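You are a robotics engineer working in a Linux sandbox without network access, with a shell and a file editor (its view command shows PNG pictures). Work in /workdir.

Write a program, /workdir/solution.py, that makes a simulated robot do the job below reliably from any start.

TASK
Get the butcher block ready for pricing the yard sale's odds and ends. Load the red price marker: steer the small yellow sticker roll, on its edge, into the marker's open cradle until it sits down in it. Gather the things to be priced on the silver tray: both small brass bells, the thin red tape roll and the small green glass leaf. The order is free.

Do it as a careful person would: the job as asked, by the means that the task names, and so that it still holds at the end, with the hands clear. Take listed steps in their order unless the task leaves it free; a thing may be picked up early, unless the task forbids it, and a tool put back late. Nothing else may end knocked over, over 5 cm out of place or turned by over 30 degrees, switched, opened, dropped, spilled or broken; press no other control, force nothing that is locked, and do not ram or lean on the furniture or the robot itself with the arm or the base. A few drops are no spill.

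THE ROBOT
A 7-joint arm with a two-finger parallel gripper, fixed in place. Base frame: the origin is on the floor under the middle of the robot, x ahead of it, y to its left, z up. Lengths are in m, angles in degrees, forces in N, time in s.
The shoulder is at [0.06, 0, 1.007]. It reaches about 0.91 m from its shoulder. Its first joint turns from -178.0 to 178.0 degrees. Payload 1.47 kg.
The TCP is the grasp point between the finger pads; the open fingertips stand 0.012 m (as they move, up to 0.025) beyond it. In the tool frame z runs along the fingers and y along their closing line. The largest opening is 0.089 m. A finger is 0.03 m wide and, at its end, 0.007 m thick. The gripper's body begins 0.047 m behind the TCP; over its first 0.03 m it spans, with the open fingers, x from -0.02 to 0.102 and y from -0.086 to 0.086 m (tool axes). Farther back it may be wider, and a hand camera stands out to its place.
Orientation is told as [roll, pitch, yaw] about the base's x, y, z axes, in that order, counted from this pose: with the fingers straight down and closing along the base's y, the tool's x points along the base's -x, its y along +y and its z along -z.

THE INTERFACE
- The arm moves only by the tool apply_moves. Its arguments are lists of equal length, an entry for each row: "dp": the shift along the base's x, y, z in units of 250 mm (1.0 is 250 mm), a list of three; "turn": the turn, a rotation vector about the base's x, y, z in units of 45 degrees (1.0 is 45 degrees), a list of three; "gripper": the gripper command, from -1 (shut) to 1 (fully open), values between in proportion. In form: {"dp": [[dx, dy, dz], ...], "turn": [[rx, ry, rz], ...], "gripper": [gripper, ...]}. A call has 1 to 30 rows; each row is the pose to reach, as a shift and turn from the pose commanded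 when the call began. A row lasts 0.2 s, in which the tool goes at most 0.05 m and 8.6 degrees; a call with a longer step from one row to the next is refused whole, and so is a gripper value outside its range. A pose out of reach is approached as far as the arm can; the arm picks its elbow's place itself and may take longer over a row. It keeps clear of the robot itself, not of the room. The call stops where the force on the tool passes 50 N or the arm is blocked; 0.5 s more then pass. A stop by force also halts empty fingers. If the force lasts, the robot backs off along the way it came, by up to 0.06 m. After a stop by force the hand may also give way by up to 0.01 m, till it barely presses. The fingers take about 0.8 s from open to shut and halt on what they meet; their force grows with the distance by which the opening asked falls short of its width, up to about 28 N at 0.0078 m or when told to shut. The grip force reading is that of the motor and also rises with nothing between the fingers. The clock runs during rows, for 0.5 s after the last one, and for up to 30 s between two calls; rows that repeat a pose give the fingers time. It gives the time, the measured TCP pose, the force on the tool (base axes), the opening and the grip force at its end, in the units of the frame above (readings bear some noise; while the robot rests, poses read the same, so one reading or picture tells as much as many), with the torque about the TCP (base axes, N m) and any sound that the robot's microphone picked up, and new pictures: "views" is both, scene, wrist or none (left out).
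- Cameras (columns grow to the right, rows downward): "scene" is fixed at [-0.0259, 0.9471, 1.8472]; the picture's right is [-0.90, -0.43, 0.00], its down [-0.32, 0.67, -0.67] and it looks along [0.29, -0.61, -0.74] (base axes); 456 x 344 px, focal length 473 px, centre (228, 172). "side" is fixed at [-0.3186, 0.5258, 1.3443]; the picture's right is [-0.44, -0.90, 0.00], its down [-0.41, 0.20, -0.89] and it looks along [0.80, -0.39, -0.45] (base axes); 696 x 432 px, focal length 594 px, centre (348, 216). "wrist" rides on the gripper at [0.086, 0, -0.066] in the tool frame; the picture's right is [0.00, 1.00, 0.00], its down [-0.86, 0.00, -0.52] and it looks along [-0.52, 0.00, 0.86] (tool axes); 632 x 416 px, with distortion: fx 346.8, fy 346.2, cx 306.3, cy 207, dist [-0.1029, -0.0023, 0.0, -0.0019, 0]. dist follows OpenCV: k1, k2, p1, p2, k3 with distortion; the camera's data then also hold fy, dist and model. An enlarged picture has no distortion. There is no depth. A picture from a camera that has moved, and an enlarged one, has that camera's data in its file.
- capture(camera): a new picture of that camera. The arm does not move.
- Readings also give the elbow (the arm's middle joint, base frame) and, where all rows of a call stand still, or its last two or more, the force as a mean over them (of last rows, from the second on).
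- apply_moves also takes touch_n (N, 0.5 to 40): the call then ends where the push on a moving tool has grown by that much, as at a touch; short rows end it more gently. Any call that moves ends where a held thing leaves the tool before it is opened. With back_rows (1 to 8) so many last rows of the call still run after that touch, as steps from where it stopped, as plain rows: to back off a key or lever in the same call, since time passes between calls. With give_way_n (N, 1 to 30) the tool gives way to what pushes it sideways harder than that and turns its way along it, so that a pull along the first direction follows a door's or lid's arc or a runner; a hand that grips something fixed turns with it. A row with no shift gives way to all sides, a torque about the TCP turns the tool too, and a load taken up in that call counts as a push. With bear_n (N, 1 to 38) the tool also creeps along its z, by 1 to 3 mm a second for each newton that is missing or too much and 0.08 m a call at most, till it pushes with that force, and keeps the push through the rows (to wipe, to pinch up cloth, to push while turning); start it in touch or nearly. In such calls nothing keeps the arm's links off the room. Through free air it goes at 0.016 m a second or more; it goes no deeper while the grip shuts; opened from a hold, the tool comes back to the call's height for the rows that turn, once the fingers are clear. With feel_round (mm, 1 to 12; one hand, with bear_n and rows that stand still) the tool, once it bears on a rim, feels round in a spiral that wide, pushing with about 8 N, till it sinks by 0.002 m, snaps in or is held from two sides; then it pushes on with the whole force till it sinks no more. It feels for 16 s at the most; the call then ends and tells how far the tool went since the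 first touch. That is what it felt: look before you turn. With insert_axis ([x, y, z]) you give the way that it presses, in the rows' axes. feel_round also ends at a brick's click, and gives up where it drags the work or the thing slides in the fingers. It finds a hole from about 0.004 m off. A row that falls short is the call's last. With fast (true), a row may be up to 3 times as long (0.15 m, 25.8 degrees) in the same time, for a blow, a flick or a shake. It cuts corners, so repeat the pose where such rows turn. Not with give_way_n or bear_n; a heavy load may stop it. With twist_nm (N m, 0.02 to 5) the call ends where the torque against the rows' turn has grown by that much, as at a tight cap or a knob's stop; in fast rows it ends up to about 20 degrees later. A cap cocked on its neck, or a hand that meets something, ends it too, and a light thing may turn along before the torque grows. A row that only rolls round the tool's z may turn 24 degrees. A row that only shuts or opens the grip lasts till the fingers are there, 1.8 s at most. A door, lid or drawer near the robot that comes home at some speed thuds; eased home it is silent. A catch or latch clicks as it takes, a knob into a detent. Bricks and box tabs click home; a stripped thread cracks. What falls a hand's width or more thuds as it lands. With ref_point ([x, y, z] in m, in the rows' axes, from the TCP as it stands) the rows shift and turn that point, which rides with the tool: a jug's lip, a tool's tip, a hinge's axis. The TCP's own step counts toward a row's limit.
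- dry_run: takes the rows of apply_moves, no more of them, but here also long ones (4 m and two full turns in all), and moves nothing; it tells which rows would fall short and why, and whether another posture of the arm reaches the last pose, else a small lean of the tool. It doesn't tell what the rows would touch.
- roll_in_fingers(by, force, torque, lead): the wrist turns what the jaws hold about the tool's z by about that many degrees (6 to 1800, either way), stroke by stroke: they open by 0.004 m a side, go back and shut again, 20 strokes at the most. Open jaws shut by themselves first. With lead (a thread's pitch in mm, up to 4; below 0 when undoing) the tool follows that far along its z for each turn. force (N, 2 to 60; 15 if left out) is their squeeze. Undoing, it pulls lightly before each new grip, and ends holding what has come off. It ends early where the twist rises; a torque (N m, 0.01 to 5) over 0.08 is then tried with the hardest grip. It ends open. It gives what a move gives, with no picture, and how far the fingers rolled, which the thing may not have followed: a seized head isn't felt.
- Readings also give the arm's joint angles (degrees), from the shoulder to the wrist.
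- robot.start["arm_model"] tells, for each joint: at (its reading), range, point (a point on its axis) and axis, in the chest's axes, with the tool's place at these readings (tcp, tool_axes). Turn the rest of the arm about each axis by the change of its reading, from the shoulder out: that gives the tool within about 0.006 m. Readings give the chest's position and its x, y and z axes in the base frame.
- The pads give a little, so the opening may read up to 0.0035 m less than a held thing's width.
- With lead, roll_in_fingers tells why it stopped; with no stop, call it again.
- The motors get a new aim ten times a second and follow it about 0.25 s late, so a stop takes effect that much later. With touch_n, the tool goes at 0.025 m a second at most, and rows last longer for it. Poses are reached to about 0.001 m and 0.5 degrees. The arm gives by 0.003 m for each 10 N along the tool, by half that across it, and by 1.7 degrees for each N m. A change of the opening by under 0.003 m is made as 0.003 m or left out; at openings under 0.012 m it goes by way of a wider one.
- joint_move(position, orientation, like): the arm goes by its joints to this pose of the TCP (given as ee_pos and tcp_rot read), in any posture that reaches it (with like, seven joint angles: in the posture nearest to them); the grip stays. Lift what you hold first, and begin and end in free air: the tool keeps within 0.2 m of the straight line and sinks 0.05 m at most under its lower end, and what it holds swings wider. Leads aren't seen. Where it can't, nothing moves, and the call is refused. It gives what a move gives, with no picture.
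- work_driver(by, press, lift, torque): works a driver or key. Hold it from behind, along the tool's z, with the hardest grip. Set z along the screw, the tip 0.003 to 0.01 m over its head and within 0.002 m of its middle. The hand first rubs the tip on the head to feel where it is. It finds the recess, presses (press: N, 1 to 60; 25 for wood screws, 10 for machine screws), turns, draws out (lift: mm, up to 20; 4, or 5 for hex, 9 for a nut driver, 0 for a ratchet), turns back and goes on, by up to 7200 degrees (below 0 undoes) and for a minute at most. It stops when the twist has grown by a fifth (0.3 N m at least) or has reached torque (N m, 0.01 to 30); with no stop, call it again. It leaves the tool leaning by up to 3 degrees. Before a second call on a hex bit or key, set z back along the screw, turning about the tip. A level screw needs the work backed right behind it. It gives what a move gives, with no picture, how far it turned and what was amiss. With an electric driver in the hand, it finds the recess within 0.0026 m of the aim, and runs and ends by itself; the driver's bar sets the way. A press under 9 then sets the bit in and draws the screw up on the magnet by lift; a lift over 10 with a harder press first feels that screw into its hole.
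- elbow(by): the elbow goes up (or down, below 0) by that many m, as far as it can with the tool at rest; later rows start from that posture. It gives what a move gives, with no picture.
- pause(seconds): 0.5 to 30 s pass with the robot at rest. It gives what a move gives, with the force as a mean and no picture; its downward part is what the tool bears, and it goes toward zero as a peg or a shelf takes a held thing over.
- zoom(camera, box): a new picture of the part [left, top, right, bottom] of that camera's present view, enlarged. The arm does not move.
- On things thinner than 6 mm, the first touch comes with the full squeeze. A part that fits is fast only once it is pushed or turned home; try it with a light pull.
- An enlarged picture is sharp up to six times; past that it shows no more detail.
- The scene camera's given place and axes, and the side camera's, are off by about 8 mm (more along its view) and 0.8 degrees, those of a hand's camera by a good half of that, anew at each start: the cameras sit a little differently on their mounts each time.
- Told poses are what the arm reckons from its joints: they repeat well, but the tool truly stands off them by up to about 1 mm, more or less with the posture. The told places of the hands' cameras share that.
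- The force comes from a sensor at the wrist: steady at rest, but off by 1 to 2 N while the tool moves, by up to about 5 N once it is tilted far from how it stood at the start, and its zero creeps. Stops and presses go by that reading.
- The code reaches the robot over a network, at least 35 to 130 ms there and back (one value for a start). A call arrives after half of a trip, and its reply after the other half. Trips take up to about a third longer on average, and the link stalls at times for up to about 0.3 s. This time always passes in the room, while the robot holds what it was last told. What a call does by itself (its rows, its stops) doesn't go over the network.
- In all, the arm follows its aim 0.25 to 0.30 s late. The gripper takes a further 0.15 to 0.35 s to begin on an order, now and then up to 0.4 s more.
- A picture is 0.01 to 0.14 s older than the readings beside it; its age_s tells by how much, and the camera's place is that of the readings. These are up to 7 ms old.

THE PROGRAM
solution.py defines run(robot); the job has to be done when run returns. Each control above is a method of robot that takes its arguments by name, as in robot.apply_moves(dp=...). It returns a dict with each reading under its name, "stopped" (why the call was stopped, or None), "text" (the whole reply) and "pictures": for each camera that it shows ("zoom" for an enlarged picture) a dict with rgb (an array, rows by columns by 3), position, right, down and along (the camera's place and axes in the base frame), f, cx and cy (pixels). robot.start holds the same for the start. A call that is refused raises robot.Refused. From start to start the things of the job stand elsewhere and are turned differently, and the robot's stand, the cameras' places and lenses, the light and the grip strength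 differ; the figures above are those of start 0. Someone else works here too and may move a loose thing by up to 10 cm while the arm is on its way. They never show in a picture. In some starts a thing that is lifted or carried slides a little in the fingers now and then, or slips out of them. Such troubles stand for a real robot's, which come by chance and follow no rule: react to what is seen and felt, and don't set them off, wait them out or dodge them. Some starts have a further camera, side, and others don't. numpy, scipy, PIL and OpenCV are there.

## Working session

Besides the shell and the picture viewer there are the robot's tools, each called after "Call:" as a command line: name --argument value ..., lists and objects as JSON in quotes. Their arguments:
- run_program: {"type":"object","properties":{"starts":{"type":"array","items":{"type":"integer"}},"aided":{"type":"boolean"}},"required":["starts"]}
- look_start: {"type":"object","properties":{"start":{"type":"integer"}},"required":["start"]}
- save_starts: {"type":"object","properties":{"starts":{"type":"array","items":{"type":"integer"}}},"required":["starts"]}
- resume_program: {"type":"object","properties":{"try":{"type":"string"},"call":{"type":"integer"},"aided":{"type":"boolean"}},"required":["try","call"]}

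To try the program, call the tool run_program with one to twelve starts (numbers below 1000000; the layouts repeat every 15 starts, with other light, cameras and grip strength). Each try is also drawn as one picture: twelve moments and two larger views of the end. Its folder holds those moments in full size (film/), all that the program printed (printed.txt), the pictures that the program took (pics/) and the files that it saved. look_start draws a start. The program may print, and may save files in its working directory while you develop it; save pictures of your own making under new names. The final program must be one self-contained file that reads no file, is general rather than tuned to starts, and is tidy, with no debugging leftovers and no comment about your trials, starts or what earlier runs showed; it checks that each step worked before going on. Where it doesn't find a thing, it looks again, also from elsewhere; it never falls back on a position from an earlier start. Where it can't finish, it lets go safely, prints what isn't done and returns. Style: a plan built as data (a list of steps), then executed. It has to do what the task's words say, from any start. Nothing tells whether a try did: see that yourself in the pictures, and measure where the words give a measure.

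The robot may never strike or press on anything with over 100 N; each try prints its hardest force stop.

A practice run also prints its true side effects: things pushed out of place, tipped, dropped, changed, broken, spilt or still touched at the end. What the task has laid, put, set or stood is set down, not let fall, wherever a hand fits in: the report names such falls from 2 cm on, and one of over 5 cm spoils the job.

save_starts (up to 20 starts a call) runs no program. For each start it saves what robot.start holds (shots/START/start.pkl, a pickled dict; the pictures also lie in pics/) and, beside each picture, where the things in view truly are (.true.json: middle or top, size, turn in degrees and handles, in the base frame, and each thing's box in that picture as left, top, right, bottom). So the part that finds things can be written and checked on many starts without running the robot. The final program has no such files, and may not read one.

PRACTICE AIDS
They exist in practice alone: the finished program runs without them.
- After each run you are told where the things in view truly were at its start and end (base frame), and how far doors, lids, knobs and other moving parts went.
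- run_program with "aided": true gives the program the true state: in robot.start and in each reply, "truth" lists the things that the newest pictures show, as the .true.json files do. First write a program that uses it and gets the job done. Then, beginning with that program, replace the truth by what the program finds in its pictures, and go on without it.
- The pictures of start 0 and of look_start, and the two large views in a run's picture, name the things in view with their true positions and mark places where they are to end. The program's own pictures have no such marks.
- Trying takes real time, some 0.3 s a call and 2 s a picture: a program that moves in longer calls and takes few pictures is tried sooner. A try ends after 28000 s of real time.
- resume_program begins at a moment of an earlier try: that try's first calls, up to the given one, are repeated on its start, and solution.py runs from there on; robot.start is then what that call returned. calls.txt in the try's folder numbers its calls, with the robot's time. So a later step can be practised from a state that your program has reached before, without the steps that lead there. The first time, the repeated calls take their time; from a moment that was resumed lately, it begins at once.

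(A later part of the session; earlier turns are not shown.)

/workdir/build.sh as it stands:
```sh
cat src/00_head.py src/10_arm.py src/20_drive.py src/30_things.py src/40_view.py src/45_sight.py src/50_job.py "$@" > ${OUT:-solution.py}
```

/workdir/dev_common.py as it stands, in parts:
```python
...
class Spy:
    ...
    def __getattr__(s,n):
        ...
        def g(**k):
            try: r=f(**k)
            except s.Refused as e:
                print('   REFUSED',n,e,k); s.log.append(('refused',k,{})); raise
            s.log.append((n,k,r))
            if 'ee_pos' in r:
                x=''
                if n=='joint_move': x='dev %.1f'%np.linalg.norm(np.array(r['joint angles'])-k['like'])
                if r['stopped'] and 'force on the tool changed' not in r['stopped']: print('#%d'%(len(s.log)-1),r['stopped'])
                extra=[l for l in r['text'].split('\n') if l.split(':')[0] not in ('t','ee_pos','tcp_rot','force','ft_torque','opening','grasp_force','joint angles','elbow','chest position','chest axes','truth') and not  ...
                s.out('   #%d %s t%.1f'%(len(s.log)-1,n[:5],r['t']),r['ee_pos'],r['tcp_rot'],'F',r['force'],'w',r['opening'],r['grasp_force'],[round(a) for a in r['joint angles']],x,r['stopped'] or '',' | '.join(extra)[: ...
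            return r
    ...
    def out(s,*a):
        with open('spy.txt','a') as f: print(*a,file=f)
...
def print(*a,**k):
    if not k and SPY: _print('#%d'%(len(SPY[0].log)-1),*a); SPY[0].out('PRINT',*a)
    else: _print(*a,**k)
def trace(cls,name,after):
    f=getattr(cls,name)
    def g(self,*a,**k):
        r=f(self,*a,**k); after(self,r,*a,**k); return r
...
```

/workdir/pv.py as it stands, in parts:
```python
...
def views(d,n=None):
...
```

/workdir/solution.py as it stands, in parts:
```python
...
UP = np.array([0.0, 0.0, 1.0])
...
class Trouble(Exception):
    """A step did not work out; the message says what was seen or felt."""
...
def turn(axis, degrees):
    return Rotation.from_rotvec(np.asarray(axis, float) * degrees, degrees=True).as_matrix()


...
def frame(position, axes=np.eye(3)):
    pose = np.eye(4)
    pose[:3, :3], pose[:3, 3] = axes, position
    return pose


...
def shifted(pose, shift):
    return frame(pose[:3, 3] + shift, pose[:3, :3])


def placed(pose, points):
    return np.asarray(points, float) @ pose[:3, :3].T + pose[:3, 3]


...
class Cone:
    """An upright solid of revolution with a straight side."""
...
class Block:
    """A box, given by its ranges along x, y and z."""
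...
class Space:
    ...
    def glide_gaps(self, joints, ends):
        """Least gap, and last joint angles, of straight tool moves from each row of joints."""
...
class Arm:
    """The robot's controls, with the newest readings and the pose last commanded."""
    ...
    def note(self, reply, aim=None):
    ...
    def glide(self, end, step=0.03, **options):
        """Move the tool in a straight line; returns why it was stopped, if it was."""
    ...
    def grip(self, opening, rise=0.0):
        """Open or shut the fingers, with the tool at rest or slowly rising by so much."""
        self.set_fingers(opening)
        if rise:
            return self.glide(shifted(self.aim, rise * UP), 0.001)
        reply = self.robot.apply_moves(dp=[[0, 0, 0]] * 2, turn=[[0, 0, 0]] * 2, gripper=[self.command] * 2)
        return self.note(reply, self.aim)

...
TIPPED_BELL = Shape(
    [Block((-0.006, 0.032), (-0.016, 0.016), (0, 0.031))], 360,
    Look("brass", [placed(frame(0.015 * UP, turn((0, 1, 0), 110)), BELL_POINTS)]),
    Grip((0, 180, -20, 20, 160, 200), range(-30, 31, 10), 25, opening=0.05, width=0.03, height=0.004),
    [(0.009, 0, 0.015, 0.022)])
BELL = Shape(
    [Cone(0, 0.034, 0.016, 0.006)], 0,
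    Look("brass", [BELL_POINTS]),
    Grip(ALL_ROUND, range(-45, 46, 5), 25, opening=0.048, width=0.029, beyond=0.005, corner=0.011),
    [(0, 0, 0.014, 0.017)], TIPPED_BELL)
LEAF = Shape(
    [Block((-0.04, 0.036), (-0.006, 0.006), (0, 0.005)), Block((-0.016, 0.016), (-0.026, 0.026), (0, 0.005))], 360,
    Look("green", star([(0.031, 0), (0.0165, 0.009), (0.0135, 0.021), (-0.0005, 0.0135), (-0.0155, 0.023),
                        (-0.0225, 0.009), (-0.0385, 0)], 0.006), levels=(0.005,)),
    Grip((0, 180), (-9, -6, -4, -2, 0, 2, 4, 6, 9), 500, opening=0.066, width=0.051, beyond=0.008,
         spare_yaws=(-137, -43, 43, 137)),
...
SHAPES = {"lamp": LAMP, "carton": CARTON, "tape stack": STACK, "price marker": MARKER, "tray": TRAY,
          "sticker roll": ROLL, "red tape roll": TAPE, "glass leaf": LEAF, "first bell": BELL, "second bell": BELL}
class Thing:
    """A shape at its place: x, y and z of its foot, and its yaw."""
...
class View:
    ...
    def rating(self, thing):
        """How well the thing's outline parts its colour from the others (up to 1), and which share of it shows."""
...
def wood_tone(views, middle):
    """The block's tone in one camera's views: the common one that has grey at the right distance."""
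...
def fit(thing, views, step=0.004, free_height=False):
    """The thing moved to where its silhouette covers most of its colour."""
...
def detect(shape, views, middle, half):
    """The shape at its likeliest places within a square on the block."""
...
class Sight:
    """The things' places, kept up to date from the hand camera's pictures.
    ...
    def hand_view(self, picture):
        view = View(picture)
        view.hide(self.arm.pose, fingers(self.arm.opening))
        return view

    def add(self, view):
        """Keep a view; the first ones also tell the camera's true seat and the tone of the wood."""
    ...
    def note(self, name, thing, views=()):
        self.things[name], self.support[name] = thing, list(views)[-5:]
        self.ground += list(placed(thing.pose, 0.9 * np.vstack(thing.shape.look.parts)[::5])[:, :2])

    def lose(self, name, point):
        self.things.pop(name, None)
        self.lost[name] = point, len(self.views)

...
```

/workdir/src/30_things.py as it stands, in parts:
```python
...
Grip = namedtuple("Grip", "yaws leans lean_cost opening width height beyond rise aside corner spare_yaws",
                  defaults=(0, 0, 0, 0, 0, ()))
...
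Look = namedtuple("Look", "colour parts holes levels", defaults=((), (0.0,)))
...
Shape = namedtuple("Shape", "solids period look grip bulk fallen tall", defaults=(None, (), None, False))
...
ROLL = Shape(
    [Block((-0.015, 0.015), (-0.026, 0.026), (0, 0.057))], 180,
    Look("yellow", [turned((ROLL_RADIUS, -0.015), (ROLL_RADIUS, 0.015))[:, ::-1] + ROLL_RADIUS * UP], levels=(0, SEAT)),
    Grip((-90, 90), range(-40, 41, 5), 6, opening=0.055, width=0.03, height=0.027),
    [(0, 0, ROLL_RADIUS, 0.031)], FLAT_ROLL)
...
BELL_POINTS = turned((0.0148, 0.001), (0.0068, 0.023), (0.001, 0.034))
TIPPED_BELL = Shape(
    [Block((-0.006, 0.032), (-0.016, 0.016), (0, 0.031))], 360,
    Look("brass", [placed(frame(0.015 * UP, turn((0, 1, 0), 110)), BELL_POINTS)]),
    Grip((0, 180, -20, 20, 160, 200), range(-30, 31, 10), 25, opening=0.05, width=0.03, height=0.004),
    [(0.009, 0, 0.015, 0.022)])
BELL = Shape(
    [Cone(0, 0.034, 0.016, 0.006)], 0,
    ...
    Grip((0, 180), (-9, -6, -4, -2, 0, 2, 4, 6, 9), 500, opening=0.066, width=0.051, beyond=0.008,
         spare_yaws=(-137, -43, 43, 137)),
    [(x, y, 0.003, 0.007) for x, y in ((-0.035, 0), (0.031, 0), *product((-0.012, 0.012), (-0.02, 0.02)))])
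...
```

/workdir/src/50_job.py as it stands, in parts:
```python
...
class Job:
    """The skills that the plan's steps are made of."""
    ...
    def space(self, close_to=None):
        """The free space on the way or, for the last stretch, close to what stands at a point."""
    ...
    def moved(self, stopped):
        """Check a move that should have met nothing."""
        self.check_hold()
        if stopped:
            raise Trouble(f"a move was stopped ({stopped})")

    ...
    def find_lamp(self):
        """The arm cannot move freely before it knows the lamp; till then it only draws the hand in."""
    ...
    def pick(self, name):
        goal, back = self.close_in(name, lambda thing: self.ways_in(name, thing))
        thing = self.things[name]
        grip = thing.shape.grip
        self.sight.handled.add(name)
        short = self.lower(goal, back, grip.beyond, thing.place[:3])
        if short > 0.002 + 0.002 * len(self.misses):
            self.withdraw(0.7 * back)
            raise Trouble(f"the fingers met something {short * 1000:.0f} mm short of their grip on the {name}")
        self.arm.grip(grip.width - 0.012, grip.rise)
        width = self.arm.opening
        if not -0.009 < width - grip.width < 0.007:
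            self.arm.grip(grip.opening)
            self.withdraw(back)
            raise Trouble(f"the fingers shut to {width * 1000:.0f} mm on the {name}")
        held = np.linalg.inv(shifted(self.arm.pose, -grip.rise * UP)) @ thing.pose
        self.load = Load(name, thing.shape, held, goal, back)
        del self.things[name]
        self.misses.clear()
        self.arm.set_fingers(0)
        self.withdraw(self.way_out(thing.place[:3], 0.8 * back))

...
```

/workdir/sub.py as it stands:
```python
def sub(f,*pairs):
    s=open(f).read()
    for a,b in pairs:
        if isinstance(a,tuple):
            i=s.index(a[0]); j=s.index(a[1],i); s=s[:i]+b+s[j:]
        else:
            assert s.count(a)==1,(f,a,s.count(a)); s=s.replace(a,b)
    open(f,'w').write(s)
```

View /workdir/v/a.png

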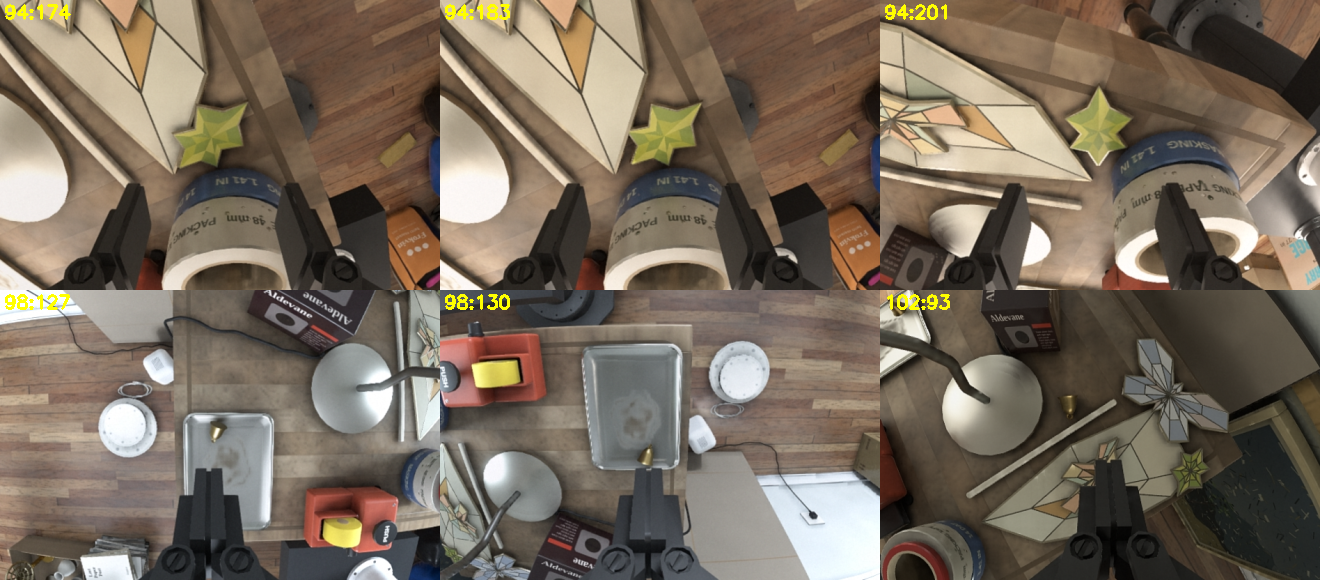

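```bash
cd /workdir && sh build.sh && cat > replay.py <<'E'
import pickle,numpy as np
from solution import *
np.set_printoptions(precision=4,suppress=True,linewidth=200)
def load(run,upto):
    """a Sight with the run's hand views up to a call, and the things as noted by then"""
    L=pickle.load(open(f'runs/{run}/log.pkl','rb')); N=pickle.load(open(f'runs/{run}/notes.pkl','rb'))
    class R: start=L[0][2]
    arm=Arm(R); s=Sight(R,arm); s.num={}
    for i,name,place,corr in N:
        if i<=upto: s.things[name]=Thing(SHAPES[name],place); s.support[name]=[]; s.correction=corr
    for i,(n,k,r) in enumerate(L[:upto+1]):
        if 'ee_pos' in r: arm.note(dict(r,stopped=None))
        if 'wrist' in (r.get('pictures') or {}):
            v=s.hand_view(r['pictures']['wrist']); s.views.append(v); s.num[i]=v
    for v in s.views: v.camera=v.told@s.correction
    s.wood=wood_tone(s.views[:5],s.things['lamp'].place)
    for v in s.views: v.wood=s.wood
    return s
E
cat > t28.py <<'E'
from replay import *
s=load('021_start94',174)
for ns in ((164,),(164,167),(164,167,171)):
    vs=[s.num[n] for n in ns]
    print(ns)
    for t in detect(LEAF,vs,s.things['lamp'].place,0.32): print('  ',t.place,[round(float(v.rating(t)[0]),2) for v in vs])
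    t=fit(Thing(LEAF,(0.435,0.025,0.805,108)),vs); print('  T',t.place,[round(float(v.rating(t)[0]),2) for v in vs])
s=load('021_start98',133)
for ns in ((127,),(127,130)):
    vs=[s.num[n] for n in ns]
    print(ns)
    for sh in (BELL,TIPPED_BELL):
      for t in detect(sh,vs,np.array([0.43,0.4,0]),0.05): print('  ',t.place,[round(float(v.rating(t)[0]),2) for v in vs])
E
python3 t28.py
```

```text
(164,)
   [  0.4357   0.0316   0.81   291.3522] [0.79]
   [  0.4331   0.0361   0.81   110.5558] [0.64]
   [  0.4283   0.0415   0.81   155.8942] [0.52]
   [  0.4268   0.0366   0.81   222.5784] [0.53]
  T [  0.4333   0.0366   0.805  109.5395] [0.63]
(164, 167)
   [  0.433    0.0337   0.81   109.0629] [0.61, 0.66]
   [  0.4348   0.0301   0.81   289.8402] [0.79, 0.61]
   [  0.4275   0.0405   0.81   151.3048] [0.55, 0.38]
   [  0.4276   0.0405   0.81   151.0443] [0.54, 0.37]
  T [  0.4314   0.036    0.805  107.974 ] [0.59, 0.6]
(164, 167, 171)
   [  0.4331   0.0318   0.81   111.1698] [0.46, 0.66, 0.72]
   [  0.4354   0.0297   0.81   290.4964] [0.78, 0.6, 0.63]
   [ 0.4405  0.031   0.81   48.2878] [0.18, 0.38, 0.36]
   [ 0.4356  0.0292  0.81   -6.2787] [0.34, 0.33, 0.38]
  T [  0.4304   0.0332   0.805  111.4262] [0.48, 0.63, 0.65]
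(127,)
   [0.4394 0.3819 0.805  0.    ] [0.34]
   [0.3757 0.3512 0.805  0.    ] [0.0]
   [0.3763 0.4235 0.805  0.    ] [0.0]
   [  0.4498   0.3783   0.805  161.6063] [0.45]
   [  0.4394   0.3902   0.805  284.5361] [0.36]
   [ 0.4346  0.376   0.805  41.7855] [0.39]
   [  0.4304   0.3777   0.805  372.9882] [0.4]
(127, 130)
   [0.4407 0.3829 0.805  0.    ] [0.32, 0.19]
   [  0.4507   0.378    0.805  160.6928] [0.44, 0.64]
   [  0.4374   0.3903   0.805  292.3714] [0.39, 0.58]
   [ 0.4353  0.3769  0.805  47.7652] [0.42, 0.47]
   [ 0.4353  0.3769  0.805  46.6208] [0.41, 0.47]
```

```bash
cd /workdir && python3 - <<'E'
from sub import sub
sub('src/30_things.py',(('TIPPED_BELL = Shape(','BELL = Shape(\n    [Cone(0, 0.034'),'''TIPPED_BELL = Shape(
    [Block((-0.013, 0.025), (-0.016, 0.016), (0, 0.031))], 360,
    Look("brass", [placed(frame((-0.007, 0, 0.015), turn((0, 1, 0), 110)), BELL_POINTS)]),
    Grip((0, 180), range(-40, 41, 10), 25, opening=0.06, width=0.03, height=0.004, spare_yaws=range(10, 360, 20)),
    [(0.002, 0, 0.015, 0.022)])
'''),('spare_yaws=(-137, -43, 43, 137)','spare_yaws=(-160, -137, -43, -20, 20, 43, 137, 160)'))
sub('src/50_job.py',('''            self.withdraw(back)
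            raise Trouble(f"the fingers shut to''','''            self.withdraw(back)
            self.sight.lose(name, thing.place[:3])
            raise Trouble(f"the fingers shut to'''))
sub('dev_common.py',("if not k and SPY: _print('#%d'%(len(SPY[0].log)-1),*a); SPY[0].out('PRINT',*a)","if not k and SPY:\n        SPY[0].out('PRINT',*a)\n        if 'done' in str(a[0]): _print(*a)"),
("if r['stopped'] and 'force on the tool changed' not in r['stopped']: print(","if r['stopped'] and 'force on the tool changed' not in r['stopped']: print("))
E
cat > dev7.py <<'E'


TIPPED=set(); _withdraw=Job.withdraw
def withdraw(s,back):
    if s.load and s.load.name not in TIPPED and s.load.shape in (ROLL,BELL) and s.load.name!='first bell' or s.load and s.load.name=='first bell' and 'first bell' not in TIPPED:
        TIPPED.add(s.load.name)
        _withdraw(s,0.022*UP)
        mid=placed(s.arm.pose@s.load.pose,(0,0,0.015)); ends=[]
        for k in (0,1):
            for a in (-1,1):
                if s.load.shape is ROLL and k==1 or s.load.shape is BELL and k==0: continue
                axis=s.arm.aim[:3,k]*(1,1,0); axis/=np.linalg.norm(axis)
                ends.append(frame(mid,turn(axis,a*(35 if s.load.shape is ROLL else 50)))@frame(-mid)@s.arm.aim)
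        ends=np.array(ends); g=s.space(mid*(1,1,0)+UP*5).glide_gaps(np.tile(s.arm.joints,(2,1)),ends)[0]
        if g.max()>0.01:
            home=s.arm.aim; s.arm.glide(ends[g.argmax()]); print('TEST TIP',s.load.name)
            s.arm.grip(0.08); s.arm.glide(shifted(s.arm.aim,0.04*UP)); s.arm.glide(shifted(home,0.06*UP)); s.arm.grip(0); s.moved(None)
        else: print('TEST no room to tip',s.load.name,g)
    _withdraw(s,back)
Job.withdraw=withdraw
E
sed -i 's/s.load.shape in (ROLL,BELL) and s.load.name!=.first bell. or s.load and s.load.name==.first bell. and .first bell. not in TIPPED/(s.load.shape is ROLL or s.load.shape is BELL)/' dev7.py; head -6 dev7.py
cat > t29.py <<'E'
import pickle,numpy as np
from solution import *
from multiprocessing import Pool
S,TRUE=pickle.load(open('starts.pkl','rb'))
def one(a):
    n,side=a
    class R: start=S[n]
    s=Sight(R,Arm(R)); ok=s.find_lamp({c:p for c,p in S[n]['pictures'].items() if side or c!='side'})
    return np.linalg.norm(s.things['lamp'].place[:2]-TRUE[n%15]) if ok else 9
if __name__=='__main__':
    for side in (1,0):
        e=np.array(Pool(2).map(one,[(n,side) for n in S])); print(side,np.percentile(e,[50,90,99,100]).round(3),[n for n,x in zip(S,e) if x>0.028])
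E
sh build.sh && OMP_NUM_THREADS=1 python3 t29.py; sh build.sh dev_common.py dev7.py; python3 -c "import solution"
```

```text
TIPPED=set(); _withdraw=Job.withdraw
def withdraw(s,back):
    if s.load and s.load.name not in TIPPED and (s.load.shape is ROLL or s.load.shape is BELL):
        TIPPED.add(s.load.name)
1 [0.014 0.019 0.024 0.026] []
0 [0.015 0.02  0.025 0.027] []
```

Call:
run_program --starts '[96,105,107,109,116,118]' --aided true

```text
start 96: the program ran to its end; ended at 424 s after 175 calls; force stops 0; side effects: none; picture: runs/026_start96/film.png
truly, at the start (base frame, m): price sticker roll middle [0.56, 0.01, 0.833], turned -90.0 degrees; price marker cradle top [0.529, 0.12, 0.854], turned -90.0 degrees; electrical tape roll middle [0.302, 0.053, 0.895], turned -90.0 degrees; silver tray middle [0.71, 0.04, 0.811], turned -90.0 degrees; small brass bell middle [0.746, -0.341, 0.819], turned 121.0 degrees; small brass bell middle [0.415, -0.25, 0.819], turned -76.0 degrees; leaf suncatcher middle [0.235, -0.325, 0.812], turned -60.0 degrees; price marker plunger middle [0.46, 0.12, 0.901], slid to -0.0 (shut 0.0, open 0.014); price dial middle [0.48, 0.18, 0.847], turned to 0.0 degrees (shut 0.0, open 140.0); price marker middle [0.472, 0.12, 0.842], turned -90.0 degrees; packing tape roll middle [0.306, 0.055, 0.865], turned -50.0 degrees; masking tape roll middle [0.304, 0.057, 0.823], turned -90.0 degrees; wavy table lamp middle [0.476, -0.128, 1.14], turned -90.0 degrees
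truly, at the end (base frame, m): price sticker roll middle [0.53, 0.121, 0.882], turned -90.0 degrees; price marker cradle top [0.529, 0.12, 0.854], turned -90.0 degrees; electrical tape roll middle [0.71, -0.007, 0.816], turned -42.0 degrees; silver tray middle [0.71, 0.04, 0.811], turned -90.0 degrees; small brass bell middle [0.666, 0.112, 0.824], turned 91.0 degrees; small brass bell middle [0.668, 0.062, 0.824], turned -76.0 degrees; leaf suncatcher middle [0.731, 0.092, 0.812], turned 30.0 degrees; price marker plunger middle [0.46, 0.12, 0.901], slid to -0.0 (shut 0.0, open 0.014); price dial middle [0.48, 0.18, 0.847], turned to 0.0 degrees (shut 0.0, open 140.0); price marker middle [0.472, 0.12, 0.842], turned -90.0 degrees; wavy table lamp middle [0.476, -0.128, 1.14], turned -90.0 degrees; packing tape roll middle [0.306, 0.055, 0.865], turned -50.0 degrees; masking tape roll middle [0.304, 0.057, 0.823], turned -90.0 degrees
truly, parts that move: price marker plunger slides from 0 (shut) to 14 (open) mm: -0 at the start, -0 to -0 on the way, -0 at the end; price dial turns from 0 (shut) to 140 (open) degrees: 0 at the start, 0 to 0 on the way, 0 at the end
done: the marker is loaded and the things to be priced are on the tray

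start 105: the program ran to its end; ended at 329 s after 160 calls; force stops 0; side effects: none; picture: runs/026_start105/film.png
truly, at the start (base frame, m): price sticker roll middle [0.39, 0.26, 0.833], turned 0.0 degrees; price marker cradle top [0.28, 0.229, 0.854], turned 0.0 degrees; electrical tape roll middle [0.347, 0.001, 0.895], turned 0.0 degrees; silver tray middle [0.36, 0.41, 0.811], turned 0.0 degrees; small brass bell middle [0.514, 0.438, 0.819], turned 42.0 degrees; small brass bell middle [0.65, 0.115, 0.819], turned 14.0 degrees; leaf suncatcher middle [0.725, -0.065, 0.812], turned 30.0 degrees; price marker plunger middle [0.28, 0.16, 0.901], slid to -0.0 (shut 0.0, open 0.014); wavy table lamp middle [0.528, 0.176, 1.14], turned 0.0 degrees; price marker middle [0.28, 0.172, 0.842], turned 0.0 degrees; price dial middle [0.22, 0.18, 0.847], turned to 0.0 degrees (shut 0.0, open 140.0); packing tape roll middle [0.345, 0.006, 0.865], turned 40.0 degrees; masking tape roll middle [0.343, 0.004, 0.823], turned 0.0 degrees; hanging rod middle [0.55, 0.078, 0.809], turned 3.0 degrees; clock box middle [0.649, 0.291, 0.862], turned 62.0 degrees
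truly, at the end (base frame, m): price sticker roll middle [0.281, 0.232, 0.883], turned 0.0 degrees; price marker cradle top [0.28, 0.229, 0.854], turned 0.0 degrees; electrical tape roll middle [0.312, 0.409, 0.816], turned -76.0 degrees; silver tray middle [0.36, 0.41, 0.811], turned 0.0 degrees; small brass bell middle [0.43, 0.453, 0.824], turned 177.0 degrees; small brass bell middle [0.382, 0.453, 0.824], turned -16.0 degrees; leaf suncatcher middle [0.415, 0.381, 0.812], turned 165.0 degrees; price marker plunger middle [0.28, 0.16, 0.901], slid to -0.0 (shut 0.0, open 0.014); wavy table lamp middle [0.528, 0.176, 1.14], turned 0.0 degrees; price dial middle [0.22, 0.18, 0.847], turned to 0.0 degrees (shut 0.0, open 140.0); price marker middle [0.28, 0.172, 0.842], turned 0.0 degrees
truly, parts that move: price marker plunger slides from 0 (shut) to 14 (open) mm: -0 at the start, -0 to -0 on the way, -0 at the end; price dial turns from 0 (shut) to 140 (open) degrees: 0 at the start, 0 to 0 on the way, 0 at the end
done: the marker is loaded and the things to be priced are on the tray

start 107: the program ran to its end; ended at 408 s after 169 calls; force stops 0; side effects: none; picture: runs/026_start107/film.png
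truly, at the start (base frame, m): price sticker roll middle [0.39, 0.21, 0.833], turned 0.0 degrees; price marker cradle top [0.28, 0.179, 0.854], turned 0.0 degrees; electrical tape roll middle [0.347, -0.049, 0.895], turned 0.0 degrees; silver tray middle [0.36, 0.36, 0.811], turned 0.0 degrees; small brass bell middle [0.697, 0.421, 0.819], turned -140.0 degrees; small brass bell middle [0.65, 0.065, 0.819], turned 14.0 degrees; leaf suncatcher middle [0.725, -0.115, 0.812], turned 30.0 degrees; price marker plunger middle [0.28, 0.11, 0.901], slid to -0.0 (shut 0.0, open 0.014); wavy table lamp middle [0.528, 0.126, 1.14], turned 0.0 degrees; price marker middle [0.28, 0.122, 0.842], turned 0.0 degrees; price dial middle [0.22, 0.13, 0.847], turned to 0.0 degrees (shut 0.0, open 140.0); packing tape roll middle [0.345, -0.044, 0.865], turned 40.0 degrees; masking tape roll middle [0.343, -0.046, 0.823], turned 0.0 degrees; hanging rod middle [0.55, 0.028, 0.809], turned 3.0 degrees
truly, at the end (base frame, m): price sticker roll middle [0.281, 0.183, 0.883], turned 0.0 degrees; price marker cradle top [0.28, 0.179, 0.854], turned 0.0 degrees; electrical tape roll middle [0.313, 0.362, 0.816], turned -3.0 degrees; silver tray middle [0.36, 0.36, 0.811], turned 0.0 degrees; small brass bell middle [0.431, 0.396, 0.824], turned -125.0 degrees; small brass bell middle [0.379, 0.403, 0.824], turned -16.0 degrees; leaf suncatcher middle [0.412, 0.33, 0.812], turned 105.0 degrees; wavy table lamp middle [0.528, 0.126, 1.14], turned 0.0 degrees; clock box middle [0.649, 0.241, 0.862], turned 62.0 degrees; price marker plunger middle [0.28, 0.11, 0.901], slid to -0.0 (shut 0.0, open 0.014); price marker middle [0.28, 0.122, 0.842], turned 0.0 degrees; price dial middle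 [0.22, 0.13, 0.847], turned to 0.0 degrees (shut 0.0, open 140.0)
truly, parts that move: price marker plunger slides from 0 (shut) to 14 (open) mm: -0 at the start, -0 to -0 on the way, -0 at the end; price dial turns from 0 (shut) to 140 (open) degrees: 0 at the start, 0 to 0 on the way, 0 at the end
done: the marker is loaded and the things to be priced are on the tray

start 109: the program ran to its end; ended at 320 s after 160 calls; force stops 0; side effects: none; picture: runs/026_start109/film.png
truly, at the start (base frame, m): price sticker roll middle [0.39, 0.31, 0.833], turned 0.0 degrees; price marker cradle top [0.28, 0.279, 0.854], turned 0.0 degrees; electrical tape roll middle [0.347, 0.051, 0.895], turned 0.0 degrees; silver tray middle [0.36, 0.46, 0.811], turned 0.0 degrees; small brass bell middle [0.534, 0.452, 0.819], turned 6.0 degrees; small brass bell middle [0.65, 0.165, 0.819], turned 14.0 degrees; leaf suncatcher middle [0.725, -0.015, 0.812], turned 30.0 degrees; wavy table lamp middle [0.528, 0.226, 1.14], turned 0.0 degrees; price marker plunger middle [0.28, 0.21, 0.901], slid to -0.0 (shut 0.0, open 0.014); price marker middle [0.28, 0.222, 0.842], turned 0.0 degrees; price dial middle [0.22, 0.23, 0.847], turned to 0.0 degrees (shut 0.0, open 140.0); packing tape roll middle [0.345, 0.056, 0.865], turned 40.0 degrees; masking tape roll middle [0.343, 0.054, 0.823], turned 0.0 degrees; clock box middle [0.649, 0.341, 0.862], turned 62.0 degrees; hanging rod middle [0.55, 0.128, 0.809], turned 3.0 degrees
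truly, at the end (base frame, m): price sticker roll middle [0.28, 0.276, 0.883], turned 0.0 degrees; price marker cradle top [0.28, 0.279, 0.854], turned 0.0 degrees; electrical tape roll middle [0.312, 0.46, 0.816], turned -46.0 degrees; silver tray middle [0.36, 0.46, 0.811], turned 0.0 degrees; small brass bell middle [0.431, 0.503, 0.824], turned -40.0 degrees; small brass bell middle [0.381, 0.504, 0.824], turned -16.0 degrees; leaf suncatcher middle [0.408, 0.433, 0.812], turned 30.0 degrees; price marker plunger middle [0.28, 0.21, 0.901], slid to -0.0 (shut 0.0, open 0.014); wavy table lamp middle [0.528, 0.226, 1.14], turned 0.0 degrees; price dial middle [0.22, 0.23, 0.847], turned to 0.0 degrees (shut 0.0, open 140.0); price marker middle [0.28, 0.222, 0.842], turned 0.0 degrees; packing tape roll middle [0.345, 0.056, 0.865], turned 40.0 degrees
truly, parts that move: price marker plunger slides from 0 (shut) to 14 (open) mm: -0 at the start, -0 to -0 on the way, -0 at the end; price dial turns from 0 (shut) to 140 (open) degrees: 0 at the start, 0 to 0 on the way, 0 at the end
done: the marker is loaded and the things to be priced are on the tray

start 116: the program ran to its end; ended at 346 s after 158 calls; force stops 0; side effects: none; picture: runs/026_start116/film.png
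truly, at the start (base frame, m): price sticker roll middle [0.44, 0.21, 0.833], turned 0.0 degrees; price marker cradle top [0.33, 0.179, 0.854], turned 0.0 degrees; electrical tape roll middle [0.397, -0.049, 0.895], turned 0.0 degrees; silver tray middle [0.41, 0.36, 0.811], turned 0.0 degrees; small brass bell middle [0.641, 0.414, 0.819], turned 30.0 degrees; small brass bell middle [0.7, 0.065, 0.819], turned 14.0 degrees; leaf suncatcher middle [0.775, -0.115, 0.812], turned 30.0 degrees; wavy table lamp middle [0.578, 0.126, 1.14], turned 0.0 degrees; price marker plunger middle [0.33, 0.11, 0.901], slid to -0.0 (shut 0.0, open 0.014); price marker middle [0.33, 0.122, 0.842], turned 0.0 degrees; price dial middle [0.27, 0.13, 0.847], turned to 0.0 degrees (shut 0.0, open 140.0); packing tape roll middle [0.395, -0.044, 0.865], turned 40.0 degrees; clock box middle [0.699, 0.241, 0.862], turned 62.0 degrees; masking tape roll middle [0.393, -0.046, 0.823], turned 0.0 degrees; hanging rod middle [0.6, 0.028, 0.809], turned 3.0 degrees
truly, at the end (base frame, m): price sticker roll middle [0.33, 0.182, 0.882], turned 0.0 degrees; price marker cradle top [0.33, 0.179, 0.854], turned 0.0 degrees; electrical tape roll middle [0.459, 0.36, 0.816], turned -134.0 degrees; silver tray middle [0.41, 0.36, 0.811], turned 0.0 degrees; small brass bell middle [0.349, 0.316, 0.824], turned 1.0 degrees; small brass bell middle [0.391, 0.324, 0.824], turned -61.0 degrees; leaf suncatcher middle [0.359, 0.38, 0.812], turned 105.0 degrees; price marker plunger middle [0.33, 0.11, 0.901], slid to -0.0 (shut 0.0, open 0.014); wavy table lamp middle [0.578, 0.126, 1.14], turned 0.0 degrees; price dial middle [0.27, 0.13, 0.847], turned to 0.0 degrees (shut 0.0, open 140.0);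 price marker middle [0.33, 0.122, 0.842], turned 0.0 degrees
truly, parts that move: price marker plunger slides from 0 (shut) to 14 (open) mm: -0 at the start, -0 to -0 on the way, -0 at the end; price dial turns from 0 (shut) to 140 (open) degrees: 0 at the start, 0 to 0 on the way, 0 at the end
done: the marker is loaded and the things to be priced are on the tray

start 118: the program ran to its end; ended at 314 s after 152 calls; force stops 0; side effects: none; picture: runs/026_start118/film.png
truly, at the start (base frame, m): price sticker roll middle [0.44, 0.26, 0.833], turned 0.0 degrees; price marker cradle top [0.33, 0.229, 0.854], turned 0.0 degrees; electrical tape roll middle [0.397, 0.001, 0.895], turned 0.0 degrees; silver tray middle [0.41, 0.41, 0.811], turned 0.0 degrees; small brass bell middle [0.563, 0.441, 0.819], turned -51.0 degrees; small brass bell middle [0.7, 0.115, 0.819], turned 14.0 degrees; leaf suncatcher middle [0.775, -0.065, 0.812], turned 30.0 degrees; packing tape roll middle [0.395, 0.006, 0.865], turned 40.0 degrees; wavy table lamp middle [0.578, 0.176, 1.14], turned 0.0 degrees; price marker plunger middle [0.33, 0.16, 0.901], slid to -0.0 (shut 0.0, open 0.014); masking tape roll middle [0.393, 0.004, 0.823], turned 0.0 degrees; price marker middle [0.33, 0.172, 0.842], turned 0.0 degrees; price dial middle [0.27, 0.18, 0.847], turned to 0.0 degrees (shut 0.0, open 140.0); hanging rod middle [0.6, 0.078, 0.809], turned 3.0 degrees; bird suncatcher middle [0.647, 0.007, 0.812], turned 20.0 degrees; stained glass panel middle [0.625, -0.008, 0.807], turned -4.0 degrees
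truly, at the end (base frame, m): price sticker roll middle [0.331, 0.232, 0.883], turned 0.0 degrees; price marker cradle top [0.33, 0.229, 0.854], turned 0.0 degrees; electrical tape roll middle [0.362, 0.41, 0.816], turned -62.0 degrees; silver tray middle [0.41, 0.41, 0.811], turned 0.0 degrees; small brass bell middle [0.472, 0.452, 0.824], turned 39.0 degrees; small brass bell middle [0.431, 0.446, 0.824], turned -82.0 degrees; leaf suncatcher middle [0.458, 0.381, 0.812], turned 60.0 degrees; price marker plunger middle [0.33, 0.16, 0.901], slid to -0.0 (shut 0.0, open 0.014); wavy table lamp middle [0.578, 0.176, 1.14], turned 0.0 degrees; price dial middle [0.27, 0.18, 0.847], turned to 0.0 degrees (shut 0.0, open 140.0); price marker middle [0.33, 0.172, 0.842], turned 0.0 degrees
truly, parts that move: price marker plunger slides from 0 (shut) to 14 (open) mm: -0 at the start, -0 to -0 on the way, -0 at the end; price dial turns from 0 (shut) to 140 (open) degrees: 0 at the start, 0 to 0 on the way, 0 at the end
done: the marker is loaded and the things to be priced are on the tray
```

```bash
cd /workdir; for r in runs/026_*; do echo "== $r"; grep "PRINT\|leant\|heard" $r/spy.txt | grep -v "done:" | sed 's/\[.*dev/ dev/; s/^ *\(#[0-9]* [a-z]*\).*\(heard.*\)/\1 \2/' | cut -c1-110 | tr '\n' ';'; echo; done
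```

```text
== runs/026_start105
PRINT TEST no room to tip sticker roll [-1.     -0.0579];PRINT TEST no room to tip first bell [-0.1079 -0.0377];PRINT TEST no room to tip second bell [-0.0424 -0.127 ];
== runs/026_start107
PRINT TEST no room to tip sticker roll [-1.     -0.0506];PRINT TEST no room to tip first bell [-0.1386 -1.    ];PRINT TEST no room to tip second bell [-0.0732 -1.    ];
== runs/026_start109
PRINT TEST no room to tip sticker roll [-0.0003 -0.0615];PRINT TEST no room to tip first bell [-1.     -0.0771];PRINT TEST no room to tip second bell [-0.1071 -0.0688];
== runs/026_start116
PRINT TEST no room to tip sticker roll [-1.     -0.0536];PRINT first bell: the fingers met something 6 mm short of their grip on the first bell;PRINT TEST no room to tip first bell [-1.     -0.1585];PRINT TEST no room to tip second bell [-0.0718 -1.    ];
== runs/026_start118
PRINT TEST no room to tip sticker roll [-0.051 -1.   ];PRINT TEST no room to tip first bell [-1.      0.0046];PRINT TEST no room to tip second bell [-0.0733 -0.1216];
== runs/026_start96
PRINT TEST no room to tip sticker roll [ 0.0018 -0.0718];PRINT TEST no room to tip first bell [-1.    -0.121];PRINT TEST no room to tip second bell [-0.0723 -0.0573];
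```

```bash
cd /workdir && cat > dev7.py <<'E'


TIPPED=set(); _withdraw=Job.withdraw
def withdraw(s,back):
    if s.load and s.load.name not in TIPPED and (s.load.shape is ROLL or s.load.shape is BELL):
        TIPPED.add(s.load.name); roll=s.load.shape is ROLL; g=s.load.shape.grip
        s.arm.grip(g.opening)
        s.arm.glide(shifted(s.arm.aim,(0.02 if roll else 0.026)*UP),0.01)
        home=s.arm.aim; side=home[:3,1]*(1,1,0); side/=np.linalg.norm(side)
        ends=np.array([shifted(home,a*side*0.04) for a in (-1,1)])
        gaps=s.space(np.array([0,0,9.])).glide_gaps(np.tile(s.arm.joints,(2,1)),ends)[0]
        if gaps.max()>0.005:
            s.arm.glide(ends[gaps.argmax()],0.01 if roll else 0.04); print('TEST TIP',s.load.name)
            s.arm.glide(shifted(s.arm.aim,0.03*UP))
        else: print('TEST no room to tip',s.load.name,gaps)
        s.arm.glide(shifted(home,0.04*UP)); s.arm.grip(0); s.moved(None)
    _withdraw(s,back)
Job.withdraw=withdraw
E
sh build.sh dev_common.py dev7.py; python3 -c "import solution"
```

```text
(no output)
```

Call:
run_program --starts '[111,120,123,127]' --aided true

```text
start 111: the program ran to its end; ended at 507 s after 225 calls; force stops 0; side effects: none; picture: runs/027_start111/film.png
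truly, at the start (base frame, m): price sticker roll middle [0.56, 0.01, 0.833], turned -90.0 degrees; price marker cradle top [0.529, 0.12, 0.854], turned -90.0 degrees; electrical tape roll middle [0.302, 0.053, 0.895], turned -90.0 degrees; silver tray middle [0.71, 0.04, 0.811], turned -90.0 degrees; small brass bell middle [0.746, -0.341, 0.819], turned 121.0 degrees; small brass bell middle [0.415, -0.25, 0.819], turned -76.0 degrees; leaf suncatcher middle [0.235, -0.325, 0.812], turned -60.0 degrees; price marker plunger middle [0.46, 0.12, 0.901], slid to -0.0 (shut 0.0, open 0.014); packing tape roll middle [0.306, 0.055, 0.865], turned -50.0 degrees; wavy table lamp middle [0.476, -0.128, 1.14], turned -90.0 degrees; price dial middle [0.48, 0.18, 0.847], turned to 0.0 degrees (shut 0.0, open 140.0); price marker middle [0.472, 0.12, 0.842], turned -90.0 degrees; masking tape roll middle [0.304, 0.057, 0.823], turned -90.0 degrees
truly, at the end (base frame, m): price sticker roll middle [0.533, 0.12, 0.883], turned -90.0 degrees; price marker cradle top [0.529, 0.12, 0.854], turned -90.0 degrees; electrical tape roll middle [0.71, -0.006, 0.816], turned -41.0 degrees; silver tray middle [0.71, 0.04, 0.811], turned -90.0 degrees; small brass bell middle [0.667, 0.06, 0.824], turned 150.0 degrees; small brass bell middle [0.676, 0.112, 0.824], turned -15.0 degrees; leaf suncatcher middle [0.735, 0.088, 0.812], turned 90.0 degrees; price marker plunger middle [0.46, 0.12, 0.901], slid to -0.0 (shut 0.0, open 0.014); price dial middle [0.48, 0.18, 0.847], turned to 0.0 degrees (shut 0.0, open 140.0); price marker middle [0.472, 0.12, 0.842], turned -90.0 degrees; wavy table lamp middle [0.476, -0.128, 1.14], turned -90.0 degrees; packing tape roll middle [0.306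, 0.055, 0.865], turned -50.0 degrees; masking tape roll middle [0.304, 0.057, 0.823], turned -90.0 degrees
truly, parts that move: price marker plunger slides from 0 (shut) to 14 (open) mm: -0 at the start, -0 to -0 on the way, -0 at the end; price dial turns from 0 (shut) to 140 (open) degrees: 0 at the start, 0 to 0 on the way, 0 at the end
done: the marker is loaded and the things to be priced are on the tray

start 120: the program ran to its end; ended at 463 s after 226 calls; force stops 0; side effects: electrical tape roll was let fall 2 cm into its place; picture: runs/027_start120/film.png
truly, at the start (base frame, m): price sticker roll middle [0.39, 0.26, 0.833], turned 0.0 degrees; price marker cradle top [0.28, 0.229, 0.854], turned 0.0 degrees; electrical tape roll middle [0.347, 0.001, 0.895], turned 0.0 degrees; silver tray middle [0.36, 0.41, 0.811], turned 0.0 degrees; small brass bell middle [0.514, 0.438, 0.819], turned 42.0 degrees; small brass bell middle [0.65, 0.115, 0.819], turned 14.0 degrees; leaf suncatcher middle [0.725, -0.065, 0.812], turned 30.0 degrees; wavy table lamp middle [0.528, 0.176, 1.14], turned 0.0 degrees; price marker plunger middle [0.28, 0.16, 0.901], slid to -0.0 (shut 0.0, open 0.014); price marker middle [0.28, 0.172, 0.842], turned 0.0 degrees; price dial middle [0.22, 0.18, 0.847], turned to 0.0 degrees (shut 0.0, open 140.0); packing tape roll middle [0.345, 0.006, 0.865], turned 40.0 degrees; clock box middle [0.649, 0.291, 0.862], turned 62.0 degrees; masking tape roll middle [0.343, 0.004, 0.823], turned 0.0 degrees; hanging rod middle [0.55, 0.078, 0.809], turned 3.0 degrees
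truly, at the end (base frame, m): price sticker roll middle [0.281, 0.232, 0.883], turned 0.0 degrees; price marker cradle top [0.28, 0.229, 0.854], turned 0.0 degrees; electrical tape roll middle [0.312, 0.416, 0.816], turned -78.0 degrees; silver tray middle [0.36, 0.41, 0.811], turned 0.0 degrees; small brass bell middle [0.431, 0.452, 0.824], turned 161.0 degrees; small brass bell middle [0.382, 0.45, 0.824], turned -151.0 degrees; leaf suncatcher middle [0.419, 0.385, 0.812], turned -179.0 degrees; price marker plunger middle [0.28, 0.16, 0.901], slid to -0.0 (shut 0.0, open 0.014); wavy table lamp middle [0.528, 0.176, 1.14], turned 0.0 degrees; price dial middle [0.22, 0.18, 0.847], turned to 0.0 degrees (shut 0.0, open 140.0); price marker middle [0.28, 0.172, 0.842], turned 0.0 degrees
truly, parts that move: price marker plunger slides from 0 (shut) to 14 (open) mm: -0 at the start, -0 to -0 on the way, -0 at the end; price dial turns from 0 (shut) to 140 (open) degrees: 0 at the start, 0 to 0 on the way, 0 at the end
done: the marker is loaded and the things to be priced are on the tray

start 123: the program ran to its end; ended at 413 s after 211 calls; force stops 0; side effects: none; picture: runs/027_start123/film.png
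truly, at the start (base frame, m): price sticker roll middle [0.44, 0.31, 0.833], turned 0.0 degrees; price marker cradle top [0.33, 0.279, 0.854], turned 0.0 degrees; electrical tape roll middle [0.397, 0.051, 0.895], turned 0.0 degrees; silver tray middle [0.382, 0.487, 0.811], turned 5.0 degrees; small brass bell middle [0.569, 0.458, 0.819], turned 115.0 degrees; small brass bell middle [0.7, 0.165, 0.819], turned 14.0 degrees; leaf suncatcher middle [0.775, -0.015, 0.812], turned 30.0 degrees; price marker plunger middle [0.33, 0.21, 0.901], slid to -0.0 (shut 0.0, open 0.014); wavy table lamp middle [0.578, 0.226, 1.14], turned 0.0 degrees; price marker middle [0.33, 0.222, 0.842], turned 0.0 degrees; price dial middle [0.27, 0.23, 0.847], turned to 0.0 degrees (shut 0.0, open 140.0); packing tape roll middle [0.395, 0.056, 0.865], turned 40.0 degrees; masking tape roll middle [0.393, 0.054, 0.823], turned 0.0 degrees; hanging rod middle [0.6, 0.128, 0.809], turned 3.0 degrees; clock box middle [0.699, 0.341, 0.862], turned 62.0 degrees; bird suncatcher middle [0.647, 0.057, 0.812], turned 20.0 degrees
truly, at the end (base frame, m): price sticker roll middle [0.33, 0.277, 0.883], turned -1.0 degrees; price marker cradle top [0.33, 0.279, 0.854], turned 0.0 degrees; electrical tape roll middle [0.335, 0.483, 0.816], turned -56.0 degrees; silver tray middle [0.382, 0.487, 0.811], turned 5.0 degrees; small brass bell middle [0.44, 0.539, 0.824], turned 136.0 degrees; small brass bell middle [0.395, 0.527, 0.824], turned 94.0 degrees; leaf suncatcher middle [0.442, 0.464, 0.812], turned 170.0 degrees; price marker plunger middle [0.33, 0.21, 0.901], slid to -0.0 (shut 0.0, open 0.014); price dial middle [0.27, 0.23, 0.847], turned to 0.0 degrees (shut 0.0, open 140.0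); wavy table lamp middle [0.578, 0.226, 1.14], turned 0.0 degrees; price marker middle [0.33, 0.222, 0.842], turned 0.0 degrees
truly, parts that move: price marker plunger slides from 0 (shut) to 14 (open) mm: -0 at the start, -0 to -0 on the way, -0 at the end; price dial turns from 0 (shut) to 140 (open) degrees: 0 at the start, 0 to 0 on the way, 0 at the end
done: the marker is loaded and the things to be priced are on the tray

start 127: the program ran to its end; ended at 497 s after 217 calls; force stops 0; side effects: none; picture: runs/027_start127/film.png
truly, at the start (base frame, m): price sticker roll middle [0.39, 0.26, 0.833], turned 0.0 degrees; price marker cradle top [0.28, 0.229, 0.854], turned 0.0 degrees; electrical tape roll middle [0.347, 0.001, 0.895], turned 0.0 degrees; silver tray middle [0.36, 0.41, 0.811], turned 0.0 degrees; small brass bell middle [0.55, 0.471, 0.819], turned -44.0 degrees; small brass bell middle [0.65, 0.115, 0.819], turned 14.0 degrees; leaf suncatcher middle [0.725, -0.065, 0.812], turned 30.0 degrees; price marker plunger middle [0.28, 0.16, 0.901], slid to -0.0 (shut 0.0, open 0.014); price dial middle [0.22, 0.18, 0.847], turned to 0.0 degrees (shut 0.0, open 140.0); price marker middle [0.28, 0.172, 0.842], turned 0.0 degrees; wavy table lamp middle [0.528, 0.176, 1.14], turned 0.0 degrees
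truly, at the end (base frame, m): price sticker roll middle [0.282, 0.232, 0.883], turned 0.0 degrees; price marker cradle top [0.28, 0.229, 0.854], turned 0.0 degrees; electrical tape roll middle [0.312, 0.409, 0.816], turned -77.0 degrees; silver tray middle [0.36, 0.41, 0.811], turned 0.0 degrees; small brass bell middle [0.38, 0.454, 0.824], turned -148.0 degrees; small brass bell middle [0.432, 0.455, 0.824], turned 2.0 degrees; leaf suncatcher middle [0.417, 0.385, 0.812], turned -165.0 degrees; price marker plunger middle [0.28, 0.16, 0.901], slid to -0.0 (shut 0.0, open 0.014); price dial middle [0.22, 0.18, 0.847], turned to 0.0 degrees (shut 0.0, open 140.0); price marker middle [0.28, 0.172, 0.842], turned 0.0 degrees; wavy table lamp middle [0.528, 0.176, 1.14], turned 0.0 degrees
truly, parts that move: price marker plunger slides from 0 (shut) to 14 (open) mm: -0 at the start, -0 to -0 on the way, -0 at the end; price dial turns from 0 (shut) to 140 (open) degrees: 0 at the start, 0 to 0 on the way, 0 at the end
done: the marker is loaded and the things to be priced are on the tray
```

```bash
cd /workdir; for r in runs/027_*; do echo "== $r"; grep "PRINT\|leant\|heard" $r/spy.txt | grep -v "done:\|LOST\|no longer" | sed 's/\[.*dev/ dev/; s/^ *\(#[0-9]* [a-z]*\).*\(heard.*\)/\1 \2/' | cut -c1-110 | tr '\n' ';'; echo; grep "NOTE sticker" $r/spy.txt | tail -9 | head -4 | cut -c1-90; done; grep -n "SHORT.*red tape" -B8 -A8 runs/027_start120/spy.txt | cut -c1-170
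```

```text
== runs/027_start111
PRINT TEST no room to tip sticker roll [-0.0158  0.0002];PRINT TEST TIP first bell;PRINT TEST TIP second bell;
NOTE sticker roll [ 0.5613  0.0105  0.805  90.0336] 0.69/1.00 0.76/1.00 0.80/1.00
NOTE sticker roll [ 0.5613  0.0106  0.805  89.8394] 0.73/1.00 0.77/1.00 0.80/1.00
NOTE sticker roll [ 0.561   0.0105  0.805  90.1097] 0.69/1.00 0.77/1.00 0.81/1.00 0.91/1.0
NOTE sticker roll [ 0.5609  0.0108  0.805  90.4425] 0.80/0.90
== runs/027_start120
PRINT TEST TIP sticker roll;PRINT TEST TIP first bell;PRINT TEST TIP second bell;PRINT #164 stopped in row 2: the held thing left the tool; the commanded pose is now the measured one;PRINT #185 stopped in row 6: the held thing left the tool; the commanded pose is now the measured one;
NOTE sticker roll [0.3902 0.2599 0.805  1.6189] 0.53/0.56 0.67/1.00 0.80/1.00
NOTE sticker roll [0.39   0.2601 0.805  1.0275] 0.57/0.56 0.68/1.00 0.79/1.00
NOTE sticker roll [ 0.3904  0.2605  0.805  -0.197 ] 0.55/0.56 0.66/1.00 0.79/1.00 0.79/1.0
NOTE sticker roll [0.3985 0.2601 0.805  4.2207] 0.67/1.00
== runs/027_start123
PRINT TEST no room to tip sticker roll [-0.0168  0.0014];PRINT TEST TIP first bell;PRINT TEST TIP second bell;
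NOTE sticker roll [ 0.4402  0.3092  0.805  -1.1794] 0.63/0.64 0.76/1.00 0.84/1.00
NOTE sticker roll [  0.4404   0.3101   0.805  180.8974] 0.75/1.00 0.82/0.64 0.86/1.00
NOTE sticker roll [  0.4404   0.3098   0.805  180.2686] 0.76/1.00 0.80/0.64 0.86/1.00 0.90
NOTE sticker roll [  0.4407   0.3097   0.805  181.186 ] 0.81/0.73 0.85/0.65
== runs/027_start127
PRINT TEST TIP sticker roll;PRINT TEST TIP first bell;PRINT TEST TIP second bell;
NOTE sticker roll [  0.39     0.2589   0.805  180.3919] 0.77/1.00 0.78/0.58 0.83/0.86
NOTE sticker roll [  0.3901   0.2588   0.805  179.9986] 0.77/1.00 0.76/0.58 0.82/0.86
NOTE sticker roll [  0.3902   0.2591   0.805  179.7342] 0.77/1.00 0.76/0.58 0.82/0.86 0.91
NOTE sticker roll [  0.3995   0.258    0.805  183.2992] 0.79/0.99
```

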